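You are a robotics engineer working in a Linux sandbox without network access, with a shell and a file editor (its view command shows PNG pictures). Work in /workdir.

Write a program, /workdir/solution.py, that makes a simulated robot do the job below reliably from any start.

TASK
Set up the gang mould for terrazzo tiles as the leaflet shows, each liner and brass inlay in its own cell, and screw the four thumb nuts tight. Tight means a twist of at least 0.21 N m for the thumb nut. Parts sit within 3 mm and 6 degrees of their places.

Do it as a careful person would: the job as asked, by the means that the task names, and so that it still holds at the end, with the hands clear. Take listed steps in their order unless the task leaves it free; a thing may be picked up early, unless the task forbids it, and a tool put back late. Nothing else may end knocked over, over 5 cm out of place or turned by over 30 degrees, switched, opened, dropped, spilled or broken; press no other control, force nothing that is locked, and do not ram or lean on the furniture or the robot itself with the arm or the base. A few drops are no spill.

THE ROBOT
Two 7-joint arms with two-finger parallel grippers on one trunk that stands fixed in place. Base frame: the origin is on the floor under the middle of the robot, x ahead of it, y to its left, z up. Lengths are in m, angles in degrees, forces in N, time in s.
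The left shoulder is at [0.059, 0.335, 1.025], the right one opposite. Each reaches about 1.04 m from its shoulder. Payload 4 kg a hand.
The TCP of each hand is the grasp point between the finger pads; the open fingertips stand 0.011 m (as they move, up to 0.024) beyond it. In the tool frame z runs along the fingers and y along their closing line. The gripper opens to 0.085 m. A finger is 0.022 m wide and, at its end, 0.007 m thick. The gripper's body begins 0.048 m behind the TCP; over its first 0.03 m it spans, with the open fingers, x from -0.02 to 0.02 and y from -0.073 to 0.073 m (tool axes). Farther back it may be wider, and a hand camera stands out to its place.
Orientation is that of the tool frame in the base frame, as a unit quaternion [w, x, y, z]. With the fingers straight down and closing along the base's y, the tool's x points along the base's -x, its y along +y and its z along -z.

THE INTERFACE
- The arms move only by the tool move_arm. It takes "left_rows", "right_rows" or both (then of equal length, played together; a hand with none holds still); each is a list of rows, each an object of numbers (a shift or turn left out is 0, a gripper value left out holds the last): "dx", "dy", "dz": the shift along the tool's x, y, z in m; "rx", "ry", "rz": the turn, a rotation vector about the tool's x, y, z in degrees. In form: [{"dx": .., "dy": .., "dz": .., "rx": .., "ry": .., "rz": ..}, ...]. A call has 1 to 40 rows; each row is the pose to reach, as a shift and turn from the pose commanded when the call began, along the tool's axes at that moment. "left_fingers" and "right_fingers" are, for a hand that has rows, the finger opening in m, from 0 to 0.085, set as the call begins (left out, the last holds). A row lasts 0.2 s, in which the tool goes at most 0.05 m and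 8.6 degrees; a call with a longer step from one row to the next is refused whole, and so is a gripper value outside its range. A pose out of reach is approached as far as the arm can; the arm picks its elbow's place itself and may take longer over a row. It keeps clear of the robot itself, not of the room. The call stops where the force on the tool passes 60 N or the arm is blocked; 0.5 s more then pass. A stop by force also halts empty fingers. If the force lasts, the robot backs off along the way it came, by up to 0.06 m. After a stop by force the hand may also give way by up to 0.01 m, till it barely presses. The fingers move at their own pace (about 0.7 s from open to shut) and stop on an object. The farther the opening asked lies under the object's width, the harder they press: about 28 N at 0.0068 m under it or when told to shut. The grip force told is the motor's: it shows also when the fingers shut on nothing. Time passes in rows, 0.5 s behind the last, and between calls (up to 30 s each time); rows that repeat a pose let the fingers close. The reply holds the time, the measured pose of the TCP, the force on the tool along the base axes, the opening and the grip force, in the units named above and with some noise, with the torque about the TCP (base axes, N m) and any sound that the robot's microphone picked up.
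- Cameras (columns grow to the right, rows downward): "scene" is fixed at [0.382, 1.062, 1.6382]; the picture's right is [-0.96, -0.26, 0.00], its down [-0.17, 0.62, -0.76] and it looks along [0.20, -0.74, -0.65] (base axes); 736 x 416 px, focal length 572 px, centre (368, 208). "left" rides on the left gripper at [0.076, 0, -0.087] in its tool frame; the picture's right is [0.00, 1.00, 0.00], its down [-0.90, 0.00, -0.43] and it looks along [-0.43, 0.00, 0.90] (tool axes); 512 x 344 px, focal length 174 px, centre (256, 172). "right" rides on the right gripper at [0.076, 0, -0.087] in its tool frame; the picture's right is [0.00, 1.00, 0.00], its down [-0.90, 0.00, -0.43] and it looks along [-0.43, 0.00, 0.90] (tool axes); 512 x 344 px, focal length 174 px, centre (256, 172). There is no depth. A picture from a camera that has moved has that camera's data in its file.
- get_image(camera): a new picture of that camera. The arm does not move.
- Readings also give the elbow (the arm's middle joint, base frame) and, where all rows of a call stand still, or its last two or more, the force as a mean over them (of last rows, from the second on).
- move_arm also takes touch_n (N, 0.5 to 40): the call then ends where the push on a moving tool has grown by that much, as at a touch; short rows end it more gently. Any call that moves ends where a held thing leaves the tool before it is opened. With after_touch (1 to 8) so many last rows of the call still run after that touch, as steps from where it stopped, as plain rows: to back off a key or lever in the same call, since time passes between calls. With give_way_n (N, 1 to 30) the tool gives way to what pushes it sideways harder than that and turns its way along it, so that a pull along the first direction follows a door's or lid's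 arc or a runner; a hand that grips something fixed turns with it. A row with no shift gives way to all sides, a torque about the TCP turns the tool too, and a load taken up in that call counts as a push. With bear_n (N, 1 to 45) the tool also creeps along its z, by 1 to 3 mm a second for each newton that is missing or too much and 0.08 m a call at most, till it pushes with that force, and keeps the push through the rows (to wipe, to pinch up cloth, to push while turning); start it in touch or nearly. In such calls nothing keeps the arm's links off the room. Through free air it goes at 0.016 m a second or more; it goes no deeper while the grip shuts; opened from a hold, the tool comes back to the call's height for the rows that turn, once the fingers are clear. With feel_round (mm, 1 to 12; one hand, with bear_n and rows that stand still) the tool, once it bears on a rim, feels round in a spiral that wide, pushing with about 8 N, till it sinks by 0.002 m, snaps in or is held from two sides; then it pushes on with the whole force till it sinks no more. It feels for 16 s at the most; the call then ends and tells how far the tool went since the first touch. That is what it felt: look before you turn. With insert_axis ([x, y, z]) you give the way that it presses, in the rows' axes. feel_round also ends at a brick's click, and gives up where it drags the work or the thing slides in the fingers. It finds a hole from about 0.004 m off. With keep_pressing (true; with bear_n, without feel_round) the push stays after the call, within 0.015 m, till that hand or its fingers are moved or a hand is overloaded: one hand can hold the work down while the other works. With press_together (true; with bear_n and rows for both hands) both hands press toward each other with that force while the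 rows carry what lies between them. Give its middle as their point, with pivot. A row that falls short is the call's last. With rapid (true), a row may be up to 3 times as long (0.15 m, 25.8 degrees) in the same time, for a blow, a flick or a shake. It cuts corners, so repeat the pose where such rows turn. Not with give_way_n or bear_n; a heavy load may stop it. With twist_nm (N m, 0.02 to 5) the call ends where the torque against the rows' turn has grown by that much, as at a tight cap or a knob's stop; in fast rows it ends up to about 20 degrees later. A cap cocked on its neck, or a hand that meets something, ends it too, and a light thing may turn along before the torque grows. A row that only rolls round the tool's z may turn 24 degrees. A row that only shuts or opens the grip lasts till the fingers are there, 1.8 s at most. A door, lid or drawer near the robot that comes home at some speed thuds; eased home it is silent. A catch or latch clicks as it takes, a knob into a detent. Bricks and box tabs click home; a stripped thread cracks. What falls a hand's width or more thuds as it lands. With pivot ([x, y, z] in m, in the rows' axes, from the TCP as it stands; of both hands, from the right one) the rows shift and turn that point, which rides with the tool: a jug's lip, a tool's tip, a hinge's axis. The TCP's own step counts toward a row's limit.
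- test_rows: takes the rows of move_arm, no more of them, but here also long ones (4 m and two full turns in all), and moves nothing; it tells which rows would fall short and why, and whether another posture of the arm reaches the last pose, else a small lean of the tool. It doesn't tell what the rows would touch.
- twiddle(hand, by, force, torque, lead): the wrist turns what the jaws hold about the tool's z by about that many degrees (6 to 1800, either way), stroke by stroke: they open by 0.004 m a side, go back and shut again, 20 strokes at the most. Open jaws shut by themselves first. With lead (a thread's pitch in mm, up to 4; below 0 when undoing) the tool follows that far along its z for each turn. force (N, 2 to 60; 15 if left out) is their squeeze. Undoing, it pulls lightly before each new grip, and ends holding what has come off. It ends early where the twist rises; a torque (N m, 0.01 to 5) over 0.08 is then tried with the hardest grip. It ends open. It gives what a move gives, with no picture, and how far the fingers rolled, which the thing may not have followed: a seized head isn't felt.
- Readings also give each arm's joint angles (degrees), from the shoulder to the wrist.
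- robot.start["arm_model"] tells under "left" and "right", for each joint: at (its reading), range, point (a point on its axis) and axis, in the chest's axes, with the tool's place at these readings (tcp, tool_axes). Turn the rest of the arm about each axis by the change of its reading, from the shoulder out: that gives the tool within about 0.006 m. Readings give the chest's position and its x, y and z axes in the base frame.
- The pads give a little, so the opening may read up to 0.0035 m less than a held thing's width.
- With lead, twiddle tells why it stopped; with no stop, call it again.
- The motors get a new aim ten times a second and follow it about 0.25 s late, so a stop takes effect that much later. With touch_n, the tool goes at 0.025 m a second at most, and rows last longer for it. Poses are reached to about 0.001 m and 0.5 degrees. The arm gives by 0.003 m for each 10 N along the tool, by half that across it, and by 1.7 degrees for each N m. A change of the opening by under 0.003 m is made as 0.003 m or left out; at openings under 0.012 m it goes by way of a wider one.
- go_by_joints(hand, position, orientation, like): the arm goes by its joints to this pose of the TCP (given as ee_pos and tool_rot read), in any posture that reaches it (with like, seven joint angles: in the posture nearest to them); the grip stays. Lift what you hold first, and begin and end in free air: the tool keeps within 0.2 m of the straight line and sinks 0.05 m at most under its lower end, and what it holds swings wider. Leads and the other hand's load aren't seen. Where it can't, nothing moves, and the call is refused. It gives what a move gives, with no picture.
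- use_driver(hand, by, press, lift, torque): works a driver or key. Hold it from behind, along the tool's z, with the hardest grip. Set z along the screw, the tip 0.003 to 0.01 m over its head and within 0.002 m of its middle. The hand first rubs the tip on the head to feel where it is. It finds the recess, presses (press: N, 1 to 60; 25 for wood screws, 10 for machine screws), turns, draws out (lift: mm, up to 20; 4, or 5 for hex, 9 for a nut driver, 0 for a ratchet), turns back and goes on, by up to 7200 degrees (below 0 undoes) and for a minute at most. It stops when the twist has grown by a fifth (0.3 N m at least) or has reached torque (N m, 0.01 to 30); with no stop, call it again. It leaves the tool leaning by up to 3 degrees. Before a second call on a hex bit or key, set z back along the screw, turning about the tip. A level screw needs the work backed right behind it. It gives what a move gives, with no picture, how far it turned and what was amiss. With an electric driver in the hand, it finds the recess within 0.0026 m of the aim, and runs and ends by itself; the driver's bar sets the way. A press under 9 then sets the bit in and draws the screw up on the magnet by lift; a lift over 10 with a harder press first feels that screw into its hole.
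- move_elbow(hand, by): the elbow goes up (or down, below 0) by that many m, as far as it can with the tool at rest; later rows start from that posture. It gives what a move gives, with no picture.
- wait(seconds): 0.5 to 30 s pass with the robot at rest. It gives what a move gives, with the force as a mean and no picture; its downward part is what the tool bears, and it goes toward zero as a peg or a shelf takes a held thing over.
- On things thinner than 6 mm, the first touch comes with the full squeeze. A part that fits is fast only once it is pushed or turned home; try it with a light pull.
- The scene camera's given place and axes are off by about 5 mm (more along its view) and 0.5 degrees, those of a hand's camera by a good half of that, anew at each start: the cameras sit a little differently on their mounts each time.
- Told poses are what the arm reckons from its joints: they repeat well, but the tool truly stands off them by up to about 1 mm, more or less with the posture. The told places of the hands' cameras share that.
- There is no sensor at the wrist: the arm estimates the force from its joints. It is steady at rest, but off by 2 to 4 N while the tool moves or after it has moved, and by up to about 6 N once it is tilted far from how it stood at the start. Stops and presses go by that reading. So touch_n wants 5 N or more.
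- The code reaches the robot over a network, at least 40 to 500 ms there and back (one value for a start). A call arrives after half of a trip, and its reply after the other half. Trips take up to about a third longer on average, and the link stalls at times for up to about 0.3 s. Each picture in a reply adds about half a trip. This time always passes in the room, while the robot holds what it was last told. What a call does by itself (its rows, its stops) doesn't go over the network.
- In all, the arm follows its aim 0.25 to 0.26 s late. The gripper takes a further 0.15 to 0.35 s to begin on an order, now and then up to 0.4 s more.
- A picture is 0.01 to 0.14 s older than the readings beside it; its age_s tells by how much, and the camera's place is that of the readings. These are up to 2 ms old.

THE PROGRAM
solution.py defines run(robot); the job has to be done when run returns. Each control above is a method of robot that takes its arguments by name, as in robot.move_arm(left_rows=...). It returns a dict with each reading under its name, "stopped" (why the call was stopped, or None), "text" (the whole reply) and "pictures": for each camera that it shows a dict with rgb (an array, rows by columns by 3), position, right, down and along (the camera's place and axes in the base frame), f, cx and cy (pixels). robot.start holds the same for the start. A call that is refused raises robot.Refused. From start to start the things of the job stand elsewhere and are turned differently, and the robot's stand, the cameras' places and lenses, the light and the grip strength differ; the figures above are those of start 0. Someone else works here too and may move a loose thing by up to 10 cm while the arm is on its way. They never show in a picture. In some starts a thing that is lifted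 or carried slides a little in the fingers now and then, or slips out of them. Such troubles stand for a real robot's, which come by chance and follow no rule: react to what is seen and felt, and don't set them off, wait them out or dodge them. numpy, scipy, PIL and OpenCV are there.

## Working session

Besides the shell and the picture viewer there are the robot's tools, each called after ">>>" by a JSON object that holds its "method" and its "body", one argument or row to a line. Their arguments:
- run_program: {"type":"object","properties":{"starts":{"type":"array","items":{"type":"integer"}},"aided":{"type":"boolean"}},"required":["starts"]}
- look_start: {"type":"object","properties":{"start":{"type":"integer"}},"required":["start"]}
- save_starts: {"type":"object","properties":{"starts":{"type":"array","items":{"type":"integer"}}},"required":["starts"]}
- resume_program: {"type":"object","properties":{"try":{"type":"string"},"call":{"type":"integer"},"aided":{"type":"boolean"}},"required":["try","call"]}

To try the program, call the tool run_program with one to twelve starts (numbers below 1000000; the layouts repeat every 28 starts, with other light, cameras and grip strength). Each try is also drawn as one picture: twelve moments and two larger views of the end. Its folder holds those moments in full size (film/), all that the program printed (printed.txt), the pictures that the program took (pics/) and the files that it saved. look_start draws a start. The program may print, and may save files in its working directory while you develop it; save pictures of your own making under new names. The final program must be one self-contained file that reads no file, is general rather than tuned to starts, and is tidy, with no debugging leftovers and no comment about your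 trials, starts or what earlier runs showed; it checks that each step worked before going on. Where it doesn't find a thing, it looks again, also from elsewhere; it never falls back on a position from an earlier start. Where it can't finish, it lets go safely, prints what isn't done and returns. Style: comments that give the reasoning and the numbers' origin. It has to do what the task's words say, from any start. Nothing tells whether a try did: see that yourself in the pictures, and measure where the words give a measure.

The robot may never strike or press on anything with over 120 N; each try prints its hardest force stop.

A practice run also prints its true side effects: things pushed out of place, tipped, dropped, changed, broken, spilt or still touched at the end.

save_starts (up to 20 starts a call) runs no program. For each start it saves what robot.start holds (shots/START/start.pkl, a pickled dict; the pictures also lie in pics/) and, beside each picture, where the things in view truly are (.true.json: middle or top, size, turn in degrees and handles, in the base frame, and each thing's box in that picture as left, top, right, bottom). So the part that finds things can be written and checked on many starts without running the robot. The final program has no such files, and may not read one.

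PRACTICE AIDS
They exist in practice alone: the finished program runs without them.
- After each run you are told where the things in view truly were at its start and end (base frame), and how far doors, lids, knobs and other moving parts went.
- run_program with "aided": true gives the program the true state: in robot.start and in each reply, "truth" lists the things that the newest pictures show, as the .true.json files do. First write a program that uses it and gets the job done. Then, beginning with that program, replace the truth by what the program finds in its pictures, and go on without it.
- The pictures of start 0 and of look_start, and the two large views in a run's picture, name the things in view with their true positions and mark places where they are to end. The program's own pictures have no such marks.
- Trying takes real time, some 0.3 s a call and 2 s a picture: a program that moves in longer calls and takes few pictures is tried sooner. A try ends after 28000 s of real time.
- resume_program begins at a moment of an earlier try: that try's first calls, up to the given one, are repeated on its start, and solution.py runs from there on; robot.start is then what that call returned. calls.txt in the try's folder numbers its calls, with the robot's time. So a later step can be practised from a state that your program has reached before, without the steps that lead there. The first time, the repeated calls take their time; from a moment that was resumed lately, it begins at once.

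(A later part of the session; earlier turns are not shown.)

```bash
cd /workdir && cat src/70_job.py
```

```text
# ---------------------------------------------------------------------------
# The job
# ---------------------------------------------------------------------------

SAFE = TABLE + 0.074   # nothing on the bench is as high: the mould with its nuts comes to 68 mm
# Lines along the bench from which to look: distance ahead and twist of the hand. Each further
# one looks from another side, behind what hid a part before.
SCANS = [(0.67, 90), (0.61, 0), (0.69, 170)]
THREAD = 2150          # degrees from a nut's first hold on its stud to the strap (7.5 mm at 1.25 mm a turn)
TWIST = 0.35           # N m: the 0.21 asked for, and what the reading can be off by while the hand turns


def note(*words):
    pass


def check(stopped):
    if stopped:
        raise Trouble(stopped)


def aloft(tool, load=(), level=SAFE):
    """A tool pose, raised till the hand and its load (points in its frame) clear everything."""
    points = np.r_[hand_points(0), hand_points(85), np.reshape(load, (-1, 3))]
    return raised(tool, max(level - apply(tool, points)[:, 2].min(), 0.0))


class Hold:
    """A part in a hand. `grip` is the tool's pose in the part's frame."""

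    # How far the part may be from where it is thought to be, about the pads. Pictures tell its
    # distance poorly, so it matters what has happened to it since the last one.
    TAKEN = spread(2, 0.3, 0.15, 0.3, 0.15, 0.4)     # it still stands on a known level
    CARRIED = spread(0.7, 0.2, 2.5, 0.2, 1, 0.3)     # it may have slid down
    PUSHED = spread(2, 0.3, 1.5, 0.3, 2, 0.4)

    def __init__(self, arm, thing, grip, width):
        self.arm, self.thing, self.grip, self.width = arm, thing, grip, width
        self.origin = thing.pose
        self.doubt = self.TAKEN if tilt_of(thing.pose) < 1 else self.PUSHED

    @property
    def load(self):
        return apply(inv(self.grip), self.thing.kind.corners)

    @property
    def lost(self):
        return self.arm.opening < self.width - 4 * MM   # the pads give by 3.5 mm at most

    def refit(self, view):
        """See how the part sits now: it can slide along the pads and turn about their closing line."""
        kind, pose = self.thing.kind, view.tool @ inv(self.grip)
        pads = apply(self.grip, Z * (tip_ahead(self.width) - 5 * MM))
        axes = flat(*pads, np.arctan2(self.grip[1, 1], self.grip[0, 1]) / DEG - 90)
        turned = [pose @ axes @ turn(Y, angle) @ inv(axes) for angle in range(-24, 25, 3)]
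        turned += [pose @ turn(Z, angle) for angle in range(5, 30, 5) if kind is NUTS]   # it can roll
        others = sweep(kind, turned, lattice(view.tool[:3, 0], view.tool[:3, 2]), [view], ())[:3]
        fits = [fit_shape(kind.shape, start, [view], doubt, (), (4, 3, 2, 1.5), axes)
                for start, doubt in [(pose, self.doubt)] + [(start, self.PUSHED) for start in others]]
        # By confirmed length: a pose that hides its doubtful edges must not gain by that.
        scores = [merit(kind, fit, [view], ()) * fit.length for fit in fits]
        scores[0] *= HABIT if self.doubt is self.PUSHED else 1.5
        score, fit = best(zip(scores, fits))
        note("held", *[s / max(fits[0].length, 1) for s in scores], inv(pose @ axes) @ fit.pose @ axes)
        if score <= FOUND / 2 * fit.length:
            raise Trouble(f"the {kind.name} is not seen in the fingers")
        self.thing.pose, self.grip, self.doubt = fit.pose, inv(fit.pose) @ view.tool, self.CARRIED


class Job:
    def __init__(self, robot):
        self.robot, self.readings = robot, dict(robot.start)
        self.arms = {hand: Arm(robot, hand, self.readings) for hand in HANDS}
        self.bench, self.hold = Bench(), None

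    # -- Getting about ------------------------------------------------------

    def travel(self, arm, goal, fingers=None):
        """Up, across and down to the goal; the way down ends at a touch."""
        load = self.hold.load if self.hold and self.hold.arm is arm else ()
        start, end = (within_reach(arm.hand, aloft(tool, load)) for tool in (arm.aim, goal))
        across = [aloft(pose, load, SAFE - 0.003) for pose in path(arm.hand, start, end)]
        if apart(arm.aim, start)[0] > 3 * MM:
            check(arm.play(path(arm.hand, arm.aim, start, 0.02)))
        # The elbow drifts sideways over many moves, and the wrist's joints with it.
        askew = np.abs(arm.joints - posture(arm.hand, arm.aim)[1]).max() > 25
        if not len(load) and (askew or not passable(arm.hand, [start] + across)):
            check(arm.move(raised(start, 0.05)))
            arm.swing(raised(end, 0.05))
            across = path(arm.hand, arm.aim, end)
        check(arm.play(across + [end], fingers))
        if apart(end, goal)[0] > MM:
            check(arm.move(goal, pace=0.005, touch_n=12))

    def park(self, arm):
        """Out of the other arm's way and clear of the bench."""
        place = tool_pose((0.5, 0.52 * SIGN[arm.hand], 0.95), 150 * SIGN[arm.hand])
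        if apart(arm.aim, place)[0] > 0.02:
            try:
                self.travel(arm, place)
            except Trouble:
                arm.swing(place)

    def use(self, hand):
        self.park(self.arms[HANDS[hand == "left"]])
        return self.arms[hand]

    # -- Looking ------------------------------------------------------------

    def scan(self, hand, ahead, twist):
        """One hand looks along its half of the bench, in pictures that overlap by half."""
        arm, views = self.use(hand), []
        for y in np.arange(0.6, -0.01, -0.12):
            tool = tool_pose((ahead, y * SIGN[hand], 0.873), twist * SIGN[hand])
            self.travel(arm, within_reach(hand, tool), OPEN)
            views.append(arm.look())
        if arm.lens.wood is None:
            arm.lens.learn_wood(views[1:])
            fit_mount(views)
        return views

    def survey(self):
        views = []
        for ahead, twist in SCANS:
            views += [view for hand in HANDS for view in self.scan(hand, ahead, twist)]
            missing = self.bench.find_all(views)
            if not missing:
                return
            note("missing", *[kind.name for kind in missing])
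        if BASE in missing:
            raise Trouble("the base is not to be found")

    # -- The base -----------------------------------------------------------

    def slide_base(self):
        """Both hands take the two near studs and slide the base to where they reach all of it."""
        base = self.bench.base
        goal = working_place(base.pose, self.bench.room(base))
        note("slide", base.pose, goal)
        if max(apart(base.pose, goal) / np.array([4 * MM, 2])) < 1:
            return
        studs = np.array([(x, y, STUD_TOP - 16) for x, y in STUDS]) * MM
        near = studs[np.argsort(apply(base.pose, studs)[:, 0])[:2]]
        near = near[np.argsort(-apply(base.pose, near)[:, 1])]
        grips = {}
        for hand, stud in zip(HANDS, near):
            # Cameras and wrists outward, so that the hands have room side by side.
            twist = -90 * SIGN[hand] + wrap(yaw_of(base.pose) - 90, 180)
            options = [inv(base.pose) @ tool_pose(apply(base.pose, stud), twist, lean * Y)
                       @ shift(z=-tip_ahead(0.0)) for lean in range(0, -26, -5)]
            able = np.isfinite(strain(hand, base.pose @ options, 0.04) + strain(hand, goal @ options, 0.04))
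            grips[hand] = options[able.argmax() if able.any() else -1]
        self.park(self.arms["left"])
        for hand in HANDS[::-1]:
            arm = self.arms[hand]
            self.travel(arm, aloft(base.pose @ grips[hand]), 0.03)
            self.bench.refit_mould([arm.look()])
            check(arm.move(base.pose @ grips[hand], pace=0.005, touch_n=10))
        # The two cameras differ a little about the base's place; each hand stays where it is.
        grips = {hand: inv(base.pose) @ arm.aim for hand, arm in self.arms.items()}
        self.together(grips, [base.pose], 0.0)
        if min(arm.opening for arm in self.arms.values()) < 3 * MM:
            raise Trouble("a hand has missed its stud")
        step = to_step(inv(base.pose) @ goal)
        count = int(apart(base.pose, goal)[0] / 0.003 + apart(base.pose, goal)[1]) + 1
        self.together(grips, [base.pose @ from_step(step * min(i / count, 1)) for i in range(1, count + 3)])
        self.bench.move_mould(goal)
        self.together(grips, [goal], 0.03)
        for arm in self.arms.values():
            check(arm.move(within_reach(arm.hand, aloft(arm.aim)), pace=0.02))
        self.bench.refit_mould([self.arms["left"].look()])

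    def together(self, grips, poses, fingers=None):
        """Move both hands with the base through its poses."""
        options = {hand + "_rows": arm.rows([pose @ grips[hand] for pose in poses])
                   for hand, arm in self.arms.items()}
        if fingers is not None:
            options.update({hand + "_fingers": fingers for hand in HANDS})
        stopped = self.arms["left"].note(self.robot.move_arm(**options))
        for hand, arm in self.arms.items():
            arm.resync(None if stopped else poses[-1] @ grips[hand])
        check(stopped)

    # -- Picking and placing ------------------------------------------------

    def take(self, thing, carry, insist):
        """Grip a part as planned; False if a close look at it calls for a new plan first."""
        arm, kind = self.use(carry.hand), thing.kind

        def above():
            tool, way = thing.pose @ carry.grip, way_in(thing.pose)
            return within_reach(arm.hand, shift(*way / way[2] * (aloft(tool)[2, 3] - tool[2, 3])) @ tool)

        self.travel(arm, above(), OPEN)
        was = thing.pose
        if not self.bench.confirm(thing, arm.look()):
            if not insist or thing.kind is not kind:
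                return False
            thing.pose = min(alike(kind, thing.pose), key=lambda pose: apart(was, pose)[1])
        tool = thing.pose @ carry.grip
        check(arm.move(above(), fingers=carry.width + 2 * carry.take_play))
        stopped = arm.move(shift(*way_in(thing.pose) * 0.025) @ tool, tool, pace=0.005, touch_n=10)
        check(arm.is_off(tool) and stopped)   # the fingertips may just touch down
        # Closing centres the part between the pads and squares it to them.
        miss = to_step(inv(tool) @ arm.pose) * (1, 0, 1, 0, 1, 0)
        arm.play([arm.aim], 0.0, free=False)
        state(arm, "gripped %.1f" % (carry.width * 1000))
        if not -0.004 < arm.opening - carry.width < 0.002:
            raise Trouble("the fingers did not close on the " + kind.name)
        self.hold = Hold(arm, thing, carry.grip @ from_step(miss), carry.width)
        self.hold.refit(arm.look())
        check(arm.move(shift(*way_in(self.hold.origin) * 0.012) @ arm.aim, pace=0.004))
        return True

    def line_up(self, targets, height):
        """Bring the held part above the best of the targets, and see how it sits in the fingers.

        Returns the target, the fingers' play there and the last picture.
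        """
        hold, arm = self.hold, self.hold.arm
        for _ in range(3):
            landing = plan_landing(hold.thing.kind, arm.hand, aloft(arm.aim, hold.load), hold.grip, hold.width,
                                   targets, height, self.bench.room(hold.thing))
            if not landing:
                raise Trouble(f"the {hold.thing.kind.name} can't be set in as it is held")
            goal = raised(landing[0], height) @ hold.grip
            if apart(arm.aim, goal)[0] > 0.02:
                self.travel(arm, goal)
            else:
                check(arm.move(raised(goal, 0.005), goal, pace=0.005, touch_n=12))
            view = arm.look()
            if hold.lost:
                raise Trouble(f"the {hold.thing.kind.name} has slipped out")
            hold.refit(view)
            if max(apart(goal, raised(landing[0], height) @ hold.grip) / np.array([3 * MM, 2])) < 1:
                break
        return (*landing, view)

    def release(self, play):
        arm, width, self.hold = self.hold.arm, self.hold.width, None
        arm.play([arm.aim], width + 2 * min(play, 0.004), free=False)
        check(arm.move(within_reach(arm.hand, aloft(arm.aim)), pace=0.015))

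    def set_down(self, spots):
        hold, arm = self.hold, self.hold.arm
        spot, play, _ = self.line_up(spots, 0.025)
        tool = spot @ hold.grip
        check(arm.press(raised(tool, 0.025), raised(tool, 0.006), pace=0.004, force=8))
        arm.press(raised(tool, -0.003), pace=0.001, force=6)
        state(arm, "set down %.1f" % ((arm.pose[2, 3] - tool[2, 3]) * 1000))
        hold.thing.pose = spot
        self.release(play)

    def fetch(self, seat):
        """Take the best-placed part for a seat, by way of a free spot where one grip won't do."""
        bench = self.bench
        for turn_number in range(8):
            targets = alike(seat.kind, raised(bench.place_of(seat), seat.rest))
            plans = [(*plan_carry(thing, targets, seat.entry + 0.005, bench.room(thing), bench.base.pose), thing)
                     for thing in bench.loose(seat.kind)]
            carry, direct, cost, thing = min(plans, key=lambda plan: plan[2], default=[None] * 4)
            if not carry:
                break
            note("plan", seat.name, carry.hand, direct, cost, twist_and_lean(carry.grip)[1][1], carry.width * 1000, carry.take_play * 1000, carry.leave_play * 1000)
            if self.take(thing, carry, turn_number % 3 == 2):
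                if direct:
                    return
                self.set_down([carry.target])
        raise Trouble("no way was found to bring the " + seat.name)

    def insert(self, seat, tool):
        """Lower the held part into its seat; True if it went all the way."""
        arm = self.hold.arm

        def depth():
            return arm.pose[2, 3] - tool[2, 3]

        if not arm.press(raised(tool, max(seat.entry - 0.009, -0.002)), pace=0.001, force=6):
            arm.press(raised(tool, -0.003), pace=0.002, force=7)
        state(arm, "down %.1f" % (depth() * 1000))
        # Halfway to the lowest ledge that may hold it up: its own guide, or a liner beside it.
        home = (seat.rest + min(seat.entry, LINER * MM)) / 2
        for push in (8, 8, 15):   # a rim may hold it up, then the shoulder below a stud's thread
            if depth() > home and not self.hold.lost:
                arm.play([arm.aim] * 3, bear_n=push, feel_round=3, insert_axis=(-arm.aim[2, :3]).tolist())
                state(arm, "felt %.1f %s" % (depth() * 1000, (arm.pose[:2, 3] - tool[:2, 3]).round(4) * 1000))
        return depth() < home and np.linalg.norm(arm.pose[:2, 3] - tool[:2, 3]) < 6 * MM

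    def start_nut(self, seat, tool):
        """Set the held nut on its stud and turn it in by a tooth; True if a light pull finds it fast."""
        arm, grip = self.hold.arm, self.hold.grip
        arm.press(raised(tool, seat.entry - 0.003), pace=0.001, force=6)
        tool = raised(tool, arm.pose[2, 3] - tool[2, 3])
        poses = [tool @ inv(grip) @ turn(Z, -angle) @ grip for angle in np.linspace(0, NUTS.period, 5)]
        # The arm is soft: aiming 4 mm lower presses with about 5 N.
        check(arm.play([raised(pose, -0.004) for pose in poses] + poses[-1:], free=False))
        arm.press(raised(poses[-1], 0.006), pace=0.001, force=6)
        fast = arm.pose[2, 3] < tool[2, 3] + 0.0025
        state(arm, "nut %.1f %s" % ((tool @ inv(grip))[2, 3] * 1000 - 787, fast))
        check(arm.play(poses[-1:], free=False))
        return fast

    def bring_home(self, seat):
        """Put the held part in its seat, with a new look before each attempt; gives the fingers' play."""
        bench, hold, arm = self.bench, self.hold, self.hold.arm
        height = max(seat.entry + 0.008, 0.022)
        # A nut finds its stud from 1.3 mm off and can't feel round, so it is tried beside the aim too.
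        asides = [(0, 0)] * 2 + (list(polygon(1.5 * MM, 4)) if seat.kind is NUTS else [(0, 0)])
        for aside in asides:
            place = raised(bench.place_of(seat), seat.rest)
            target, play, view = self.line_up(alike(seat.kind, place), height - seat.rest)
            bench.refit_mould([view])
            if seat.on:   # a liner has a little play, mostly in turning about its pin
                offset = bench.seated(seat.on, view, spread(0.5, 0.2, 0.1, 0.03, 0.03, 0.5))[1]
                seat.on.thing.pose = levelled(seat.on.thing.pose @ offset)
            pose = bench.place_of(seat) @ inv(place) @ target
            tool, lower = shift(*aside) @ pose @ hold.grip, self.start_nut if seat.kind is NUTS else self.insert
            if not arm.press(raised(tool, seat.entry + 0.006), raised(tool, seat.entry + 0.004), pace=0.003, force=8):
                if lower(seat, tool) and not hold.lost:
                    hold.thing.pose = raised(pose, seat.rest * (seat.kind is NUTS))
                    return play
            self.draw_out(tool[2, 3] + height)
        raise Trouble(f"the {seat.name} does not go in")

    def draw_out(self, level):
        """Lift the held part till the TCP is at this level. A part that sticks is let go of."""
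        hold, arm = self.hold, self.hold.arm
        hold.doubt, low = Hold.PUSHED, -np.inf
        arm.play([raised(arm.aim, 0.004)] * 2, free=False)   # takes the push off
        while arm.pose[2, 3] > low + 2 * MM and not hold.lost:
            low = arm.pose[2, 3]
            # Lifting the mould by one edge takes some 12 N.
            if low > level or not arm.press(raised(arm.aim, level - low), pace=0.002, force=10):
                return check(arm.play([arm.aim] * 2))
        hold.thing.pose = arm.pose @ inv(hold.grip)
        self.release(0.003)
        raise Trouble(f"the {hold.thing.kind.name} has stayed behind")

    def fill(self, seat):
        bench = self.bench
        if bench.adopt(seat):
            return
        self.fetch(seat)
        arm, play = self.hold.arm, self.bring_home(seat)
        seat.thing = self.hold.thing
        self.release(play)
        view = arm.look()
        bench.refit_mould([view])
        score, offset = bench.seated(seat, view, spread(1, 1, 1, 1, 1, 2))

    # -- The nuts -----------------------------------------------------------

    def tighten(self, seat, stops):
        """Turn a nut, with strokes of the whole hand about its stud, till so many have met the torque."""
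        bench, width = self.bench, 30 * MM
        plan = plan_strokes(bench.place_of(seat), bench.room(seat.thing))
        if not plan:
            raise Trouble(f"no hand can turn {seat.name}")
        arm, grip, stroke = self.use(plan[0]), *plan[1:]
        note("strokes", arm.hand, stroke, *twist_and_lean(grip)[1], twist_and_lean(bench.place_of(seat) @ grip)[0])
        self.travel(arm, within_reach(arm.hand, aloft(bench.place_of(seat) @ grip)), width + 0.012)
        bench.refit_mould([arm.look()])
        place = bench.place_of(seat)

        def arc(first, last, sink):
            count = int(abs(last - first) / 7.5) + 1
            return [raised(place @ turn(Z, -first - share * (last - first)) @ grip, sink * (0.5 - share))
                    for share in np.arange(1, count + 1) / count]

        def centred():
            """The arm yields to the nut along the closing line, which tells where the stud is."""
            closing = arm.aim[:3, 1]
            return shift(*closing * (closing @ (arm.pose[:3, 3] - arm.aim[:3, 3]))) @ place

        check(arm.move(aloft(place @ grip), raised(place @ grip, 0.5 * MM), pace=0.004, touch_n=10))
        for number in range(max(int(THREAD - seat.turned), 0) // stroke + 12):
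            arm.play([arm.aim], 0.0, free=False)
            if not -0.004 < arm.opening - width < 0.002:
                raise Trouble(f"the fingers did not close on {seat.name}")
            place = centred()
            stopped = arm.play(arc(0, stroke, MM), free=False, twist_nm=TWIST)
            angle, place = -wrap(yaw_of(inv(place) @ arm.aim @ inv(grip))), centred()
            seat.turned += angle
            state(arm, "stroke %d %.0f" % (number, seat.turned))
            arm.play([arm.aim], width + 0.012, free=False)
            # A twist that rises long before the nut can be down comes from something else.
            stops -= "torque" in (stopped or "") and seat.turned > 0.8 * THREAD
            if not stops:
                break
            check(arm.play(arc(angle, 0, -MM)))
        check(arm.move(within_reach(arm.hand, aloft(arm.aim)), pace=0.015))
        if stops:
            raise Trouble(f"{seat.name} does not get tight")
        seat.tight, seat.thing.pose = True, bench.place_of(seat)

    # -- The whole ----------------------------------------------------------

    def put_away(self):
        """Set what is held on a free spot, or else back where it came from."""
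        hold, arm, bench = self.hold, self.hold.arm, self.bench
        self.draw_out(within_reach(arm.hand, aloft(arm.aim, hold.load))[2, 3])
        try:
            self.set_down(free_spots(hold.thing.kind, bench.room(hold.thing), bench.base.pose) + [hold.origin])
        except Trouble:
            if self.hold and not hold.lost:
                tool = hold.origin @ hold.grip
                self.travel(arm, within_reach(arm.hand, aloft(tool, hold.load)))
                arm.press(raised(tool, -0.01), pace=0.003, force=7)
                hold.thing.pose = arm.pose @ inv(hold.grip)

    def free_hands(self):
        """Set aside what is held, and lift both hands clear."""
        try:
            if self.hold and not self.hold.lost:
                self.put_away()
        except Trouble as trouble:
            print("While setting a part aside:", trouble)
        self.hold = None
        for arm in self.arms.values():
            if apart(arm.aim, aloft(arm.aim))[0] > 3 * MM:
                arm.play([arm.aim], arm.opening + 0.008, free=False)
                arm.move(within_reach(arm.hand, aloft(arm.aim)), pace=0.01)

    def persist(self, action, *arguments):
        """Do a step; after any trouble, look at the whole bench again and begin the step anew."""
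        for attempt in range(6):
            try:
                if attempt:
                    self.free_hands()
                    self.survey()
                return action(*arguments)
            except (Trouble, self.robot.Refused) as trouble:
                last = trouble
                print(f"{self.readings['time_s']:.0f} s:", trouble)
        raise Trouble(last)

    def begin(self):
        for hand, arm in self.arms.items():
            arm.swing(tool_pose((0.55, 0.55 * SIGN[hand], 0.95), 90 * SIGN[hand]))
        self.survey()

    def work(self):
        if not self.bench.things:
            self.persist(self.begin)
            self.persist(self.slide_base)
            dump(self, "base")
        for i, seat in enumerate(self.bench.seats):
            if not seat.thing:
                self.persist(self.fill, seat)
                dump(self, i)
            if seat.kind is NUTS and not seat.tight:
                self.persist(self.tighten, seat, 3)
                dump(self, f"t{i}")
        for seat in self.bench.steps[-1][:-1]:   # the later nuts have drawn the straps down further
            self.persist(self.tighten, seat, 1)

    def finish(self):
        self.free_hands()
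        for arm in self.arms.values():
            self.park(arm)
```

```bash
cd /workdir && cat src/60_bench.py src/55_seats.py; cat mk.sh dev/full.py dev/rec.py ed.py
```

```text
# ---------------------------------------------------------------------------
# What lies on the bench
# ---------------------------------------------------------------------------

# Kinds of one colour and size are looked for together, and the large ones first.
LARGE = [[BASE], [SIDES], [STRAPS], *([kind] for kind in LINERS.values()), [DIVIDERS]]
SMALL = [list(INLAYS.values()), [NUTS]]


class Trouble(Exception):
    """A step did not go as it should."""


@functools.cache
def mould_with(seats):
    """The base and the parts in these seats as one body."""
    shape = Shape().join(BASE.shape, np.eye(4))
    for seat in seats:
        shape.join(seat.kind.shape, seat.local)
    return Kind("mould", shape, BASE.colour, 1, 360)


class Bench:
    """The things that have been found, and the leaflet's seats."""

    def __init__(self):
        self.things, self.steps = [], leaflet()
        self.seats = [seat for step in self.steps for seat in step]

    def all_of(self, *kinds):
        return [thing for thing in self.things if thing.kind in kinds]

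    def missing(self, kinds):
        return [kind for kind in kinds for _ in range(kind.count - len(self.all_of(kind)))]

    def loose(self, *kinds):
        return [thing for thing in self.all_of(*kinds) if all(seat.thing is not thing for seat in self.seats)]

    @property
    def parts(self):
        return [thing for thing in self.things if thing.kind.colour != "wood"]

    @property
    def base(self):
        return self.all_of(BASE)[0]

    def place_of(self, seat):
        return (seat.on.thing if seat.on else self.base).pose @ seat.local

    def room(self, without=None):
        return Room([thing for thing in self.things if thing is not without])

    def around(self, pose, *without, reach=0.1):
        """The parts that may hide one at this pose from a camera."""
        return [(thing.kind.shape, thing.pose) for thing in self.parts if thing not in without
                and np.linalg.norm(thing.middle - pose[:3, 3]) < reach + thing.kind.size[0] / 2]

    def find(self, kinds, views):
        """Look in the pictures for the parts of these kinds that are not yet known."""
        missing, finds = self.missing(kinds), []
        if missing:
            room = self.room() if self.all_of(TRAY) else None   # of no use without the boards
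            taken = [(thing.kind, thing.pose) for thing in self.parts]
            for guess in guesses(missing[0], views, BENCH, len(missing) + 4, taken):
                finds += [(*identify(kind, guess, views, self.around(guess), room), kind)
                          for kind in dict.fromkeys(missing)]
        for score, pose, kind in sorted(finds, key=lambda find: -find[0]):
            twice = (Room(self.parts).gaps(apply(pose, kind.body) + 2 * MM * Z) < 0).mean() > 0.15
            if score > FOUND and self.missing([kind]) and not twice:
                self.things.append(Thing(kind, pose))
                note("found", kind.name, score, pose)

    def find_boards(self, views):
        """Each board is looked for under what it carries at the start."""
        for board, kinds in ((RACK, [STRAPS, SIDES]), (LINER_TRAY, LINERS.values()), (TRAY, [DIVIDERS])):
            load = np.array([thing.middle for thing in self.all_of(*kinds)])
            if len(load) and self.missing([board]):
                self.things.append(Thing(board, find_board(board, load, views)))
                self.things += [Thing(CRADLE, thing.pose) for thing in self.all_of(*kinds) if board is TRAY]

    def find_all(self, views):
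        """Check the known parts and look for all others; returns the kinds of which some are missing."""
        kinds = list(itertools.chain(*LARGE, *SMALL))
        if any(seat.thing for seat in self.seats):
            self.refit_mould(views)
        for thing in self.loose(*kinds[any(seat.thing for seat in self.seats):]):
            kind, near = thing.kind, best_views(thing.kind, thing.pose, views, 1)
            others, room, score = self.around(thing.pose, thing), self.room(thing), 0.0
            if near:
                score, thing.pose = follow_up(kind, thing.pose, near[0], others, room)
            if score < 1.5 * FOUND:
                note("gone", kind.name, score)
                self.things.remove(thing)
        for group in LARGE:
            self.find(group, views)
        self.find_boards(views)
        for group in SMALL:
            self.find(group, views)
        return self.missing(kinds)

    def confirm(self, thing, view):
        """Take a close look at a loose part; False if it is, or lies, other than was thought."""
        kind, was = thing.kind, thing.pose
        others, room = self.around(was, thing), self.room(thing)
        score, pose = follow_up(kind, was, view, others, room)
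        finds = [(score, pose, kind)]
        finds += [(*identify(rival, was, [view], others, room), rival)
                  for rival in kind.rivals if self.loose(rival) or self.missing([rival])]
        note("confirm", kind.name, *[find[0] for find in finds], inv(was) @ best(finds)[1])
        score, thing.pose, seen = best(finds)
        if score < FOUND:
            raise Trouble(f"the {kind.name} is not where it was")
        for other in self.loose(seen) if seen is not kind else ():
            other.kind = kind
        thing.kind = seen
        return seen is kind and max(apart(was, thing.pose) / np.array([4 * MM, 6])) < 1

    def move_mould(self, pose):
        """Give the base a new pose; what has been built on it goes along."""
        change, self.base.pose = pose @ inv(self.base.pose), pose
        for seat in self.seats:
            if seat.thing:
                seat.thing.pose = change @ seat.thing.pose

    def refit_mould(self, views):
        """Fit the base with the sides and straps on it, which have hardly any play."""
        seats = tuple(seat for seat in self.seats if seat.thing and seat.kind in (SIDES, STRAPS))
        mould, was = mould_with(seats), self.base.pose
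        others = self.around(was, self.base, *[seat.thing for seat in seats], reach=0.2)
        views = best_views(mould, was, views, 3)
        starts = [was, *sweep(mould, [was], lattice(X, Y), views, others)]
        fits = [fit_shape(mould.shape, start, views, spread(3, 3, 0.1, 0.03, 0.03, 2), others, (3, 2, 1.5))
                for start in starts]
        support, fit = best(zip((fits[0].support * HABIT, fits[1].support), fits))
        note("mould", fits[0].support, fits[1].support, round(fit.length), inv(was) @ fit.pose)
        if support < 0.22:
            raise Trouble("the mould is not where it was")
        self.move_mould(flat(*fit.pose[:2, 3], TABLE, yaw_of(fit.pose)))

    def adopt(self, seat):
        """Count a loose part as seated if it has come to lie in this seat."""
        for thing in self.loose(seat.kind):
            for pose in alike(seat.kind, self.place_of(seat)):
                if max(apart(pose, thing.pose) / np.array([3 * MM, 8])) < 1:
                    seat.thing, thing.pose = thing, pose
        return seat.thing

    def seated(self, seat, view, play):
        """Fit the part in a seat within the given play; gives its merit and its offset."""
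        thing, others = seat.thing, self.around(seat.thing.pose, seat.thing)
        fit = fit_shape(thing.kind.shape, thing.pose, [view], play, others, (3, 2, 1.5))
        score = merit(thing.kind, fit, [view], others)
        note("seated", seat.name, score, fit.support, round(fit.length), inv(thing.pose) @ fit.pose)
        return score, inv(thing.pose) @ fit.pose


# ---------------------------------------------------------------------------
# The leaflet: where each part goes, in the order of its steps
# ---------------------------------------------------------------------------

class Seat:
    """A place in the mould.

    `entry` is how far above it a part first meets what guides it, and `rest` how far above
    it the hand may have to leave the part.
    """

    def __init__(self, name, kind, x, y, z, yaw, entry, rest=0.0, on=None):
        self.name, self.kind, self.on = name, kind, on
        self.local, self.entry, self.rest = flat(x * MM, y * MM, z * MM, yaw), entry * MM, rest * MM
        self.thing = None   # the part that sits here
        self.turned, self.tight = 0.0, False   # of a nut: degrees so far, and whether it is done


def leaflet():
    """The seats, step by step, in the base's frame (an inlay's in its liner's)."""
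    lines = {"pin side": STUDS[-1][1], "plain side": STUDS[0][1]}
    liners = {colour: Seat(colour + " liner", LINERS[colour], cell * PITCH, 0, PLATE, 0, PIN_TOP - PLATE)
              for colour, cell in CELLS.items()}
    return [
        [Seat("slotted side, " + name, SIDES, 0, y, PLATE, 180 * (y > 0), STUD_TOP - PLATE)
         for name, y in lines.items()],
        # Green has no boss to hold it by, so it comes first, while it has no neighbours.
        [liners[colour] for colour in ("green", "red", "blue", "yellow")],
        [Seat(kind.name, kind, 0, BOSS_Y, LINER, 0, BOSS - LINER, on=liners[colour])
         for colour, kind in INLAYS.items()],
        [Seat(f"divider {slot + 3}", DIVIDERS, slot * PITCH, 0, PLATE, 90, SIDE) for slot in range(-2, 3)],
        # A strap is so thin that the fingertips may land on the side before it does.
        [Seat("strap, " + name, STRAPS, 0, y, PLATE + SIDE, 0, STUD_TOP - PLATE - SIDE, 2.2)
         for name, y in lines.items()],
        # A nut sinks by 1.7 mm over the stud's tapered end; from there on it has to be turned.
        [Seat(f"thumb nut {i + 1}", NUTS, x, y, TOP, 0, STUD_TOP - TOP, STUD_TOP - TOP - 1.7)
         for i, (x, y) in enumerate(STUDS)],
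    ]


def working_place(base, room):
    """Where to slide the base so that the hands reach its far side best.

    It stays within 43 mm and 12 degrees of where it was, and 4 mm off other things.
    """
    rim = np.array([(*point, 0) for point in np.linspace(
        rectangle(*BASE.size[:2]), np.roll(rectangle(*BASE.size[:2]), 1, 0), 30).reshape(-1, 2)])
    rim = np.r_[rim + 5 * MM * Z, rim + PLATE * MM * Z]
    moves = [step for step in itertools.product(range(-42, 1, 2), range(-40, 41, 8), range(-12, 13, 2))
             if np.hypot(*step[:2]) < 43]
    poses = np.array([[shift(x * MM * share, y * MM * share) @ base @ turn(Z, yaw * share)
                       for share in (0.5, 1)] for x, y, yaw in moves])
    points = np.einsum("nsij,pj->nspi", poses[..., :3, :3], rim) + poses[..., None, :3, 3]
    least = min(4 * MM, room.gaps(apply(base, rim)).min())
    poses = poses[room.gaps(points).min((1, 2)) >= least, 1]
    far = np.sign(base[0, 1])
    seats = poses @ flat(0, far * STUDS[-1][1] * MM, PLATE * MM, 0)
    site = Site(SIDES, seats, room, 0.05)
    cost = np.minimum((site.costs + site.grasps.costs).min((0, 2)), 100 + 1000 * seats[:, 0, 3])
    way = np.array([apart(base, pose) for pose in poses])
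    return poses[(cost + (way[:, 0] / 0.08) ** 2 + (way[:, 1] / 20) ** 2).argmin()]
cd /workdir; cat src/*.py dev/rec.py "$@" > solution.py; python3 -c "import ast;ast.parse(open('solution.py').read())"
def run(robot):
    job=devjob(robot)
    try: job.work()
    except Trouble as e: print('GIVE UP',e)
    except Exception:
        import traceback; traceback.print_exc(file=sys.stdout)
    job.finish()
    summary(job)


import pickle, time, os, sys, builtins
EVENTS=[]
def print(*a):
    t=' '.join(map(str,a)); EVENTS.append(t); log('!!',t)
def log(*a):
    with open('trace.txt','a') as f: builtins.print(*a,file=f)
def summary(job):
    builtins.print('seats',sum(bool(s.thing) for s in job.bench.seats),'tight',sum(s.tight for s in job.bench.seats),'calls',job.robot.n,'cpu',round(time.process_time()))
    for e in EVENTS[-12:]: builtins.print(e[:150])
class Spy:
    """counts calls, logs pictures"""
    def __init__(s,robot): s.r=robot; s.start=robot.start; s.Refused=robot.Refused; s.n=0; s.last=None
    def __getattr__(s,k):
        f=getattr(s.r,k)
        def g(**kw):
            s.n+=1
            try: s.last=f(**kw)
            except s.Refused as e: print('REFUSED',k,e); raise
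            with open('replies.txt','a') as h: builtins.print('#',s.n,k,{a:(b if not a.endswith('rows') else (len(b),[round(x*(1000 if i<3 else 1),1) for i,x in enumerate(b[-1].values())])) for a,b in kw.items()},'\n',s.last.get('text'),file=h)
            return s.last
        return g
_look=Arm.look
TAG=['']; JOB=[]
def look(self,tag=None):
    pic=self.robot.get_image(camera=self.hand)
    picture=pic["pictures"][self.hand]
    small={k:v for k,v in picture.items() if k!='rgb'}; small['png']=cv2.imencode('.png',np.ascontiguousarray(picture['rgb']))[1]
    with open('log.pkl','ab') as f: pickle.dump(dict(things=[(t.kind.name,t.pose) for t in JOB[0].bench.things] if JOB else [],tag=tag or TAG[0],held=(JOB[0].hold.thing.kind.name,JOB[0].hold.grip,JOB[0].hold.doubt is not Hold.PUSHED) if JOB and JOB[0].hold else None,cam=self.hand,pic=small,mount=self.lens.mount.copy(),wood=self.lens.wood,opening=self.opening,truth=pic.get('truth'),t=self.readings['time_s'],J=self.joints,aim=self.aim,n=getattr(self.robot,'n',0)),f)
    log('  [look',self.hand[0],self.robot.n,']')
    return View(picture, self.lens, self.opening)
Arm.look=look
np.set_printoptions(suppress=True,linewidth=200)
def pp(T): return f"[{T[0,3]*1000:.1f} {T[1,3]*1000:.1f} {T[2,3]*1000:.1f}] yaw {yaw_of(T):.1f} tilt {tilt_of(T):.1f}"
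def ps(T):
    s=to_step(T); return str(np.round(np.r_[s[:3]*1000,s[3:]/DEG],2))
def state(a,tag=''):
    e=to_step(a.pose@inv(a.aim)); log(tag,a.hand[0],np.round(a.pose[:3,3]*1000,1),'e',np.round((a.pose[:3,3]-a.aim[:3,3])*1000,1),np.round(e[3:]/DEG,2),'F',np.round(a.force,1),'Tq',a.readings[a.hand+'_ft_torque'],'w',round(a.opening*1000,1),a.readings[a.hand+'_gripper_force'],'t',a.readings['time_s'],(a.readings['stopped'] or '')[:70].replace('stopped in row','').replace('the force on the tool changed by as much as was','TOUCH'),[v for k,v in a.readings.items() if 'sound' in k or 'hear' in k] or '')
def note(*w):
    log(' ',*[(pp(x) if np.linalg.norm(x[:3,3])>.2 else ps(x)) if isinstance(x,np.ndarray) and x.shape==(4,4) else (round(float(x),2) if isinstance(x,(float,np.floating)) else x) for x in w])
ALLK={k.name:k for k in [BASE,SIDES,STRAPS,DIVIDERS,NUTS,TRAY,LINER_TRAY,RACK,CRADLE,*LINERS.values(),*INLAYS.values()]}
def dump(job,name):
    b=job.bench
    d=dict(things=[(t.kind.name,t.pose) for t in b.things],seats=[b.things.index(s.thing) if s.thing else None for s in b.seats],
           arms={h:(a.aim,a.doubt,a.lens.mount,a.lens.wood) for h,a in job.arms.items()},readings={k:v for k,v in job.readings.items() if k not in('pictures','truth')},n=job.robot.n,nuts=[(s.turned,s.tight) for s in b.seats])
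    pickle.dump(d,open(f'ck_{name}.pkl','wb')); log('== checkpoint',name,'call',job.robot.n,'t',job.readings['time_s'],'cpu',round(time.process_time()))
def restore(job,f):
    d=pickle.load(open(f,'rb')); b=job.bench
    b.things=[Thing(ALLK[n],p) for n,p in d['things']]
    for s,i in zip(b.seats,d['seats']): s.thing=None if i is None else b.things[i]
    for t in [b.base]+[s.thing for s in b.seats if s.thing]: t.pose=levelled(t.pose)
    for h,a in job.arms.items(): a.aim,a.doubt,a.lens.mount,a.lens.wood=d['arms'][h]
    job.readings.update(d['readings']); job.robot.n=d['n']
    for s,n in zip(b.seats,d.get('nuts',[])): s.turned,s.tight=n
def devjob(robot,f=None):
    r=Spy(robot); st=r.start
    if f: r.start=dict(pickle.load(open(f,'rb'))['readings'])
    job=Job(r); JOB.append(job)
    if f: restore(job,f)
    return job
def autock(robot,pat='*'):
    import glob
    def d(f):
        r=pickle.load(open(f,'rb'))['readings']; s=robot.start
        return sum(np.abs(np.array(r[k])-s[k]).sum() for k in ('left_joint angles','right_joint angles'))+abs(r['time_s']-s['time_s'])*.02
    f=min(glob.glob(f'/workdir/runs/{pat}/ck_*.pkl'),key=d); log('resuming',f,d(f)); builtins.print('resuming',f,round(d(f),2)); return f
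def sub(f,a,b):
    f=[x for x in __import__('glob').glob('/workdir/src/'+f+'*')][0]
    s=open(f).read(); assert s.count(a)==1,(f,a,s.count(a)); open(f,'w').write(s.replace(a,b))
def between(f,a,b,new):
    f=[x for x in __import__('glob').glob('/workdir/src/'+f+'*')][0]
    s=open(f).read(); assert s.count(a)==1,(f,a,s.count(a)); i=s.index(a); j=s.index(b,i+1) if b else len(s); open(f,'w').write(s[:i]+new+s[j:])
```

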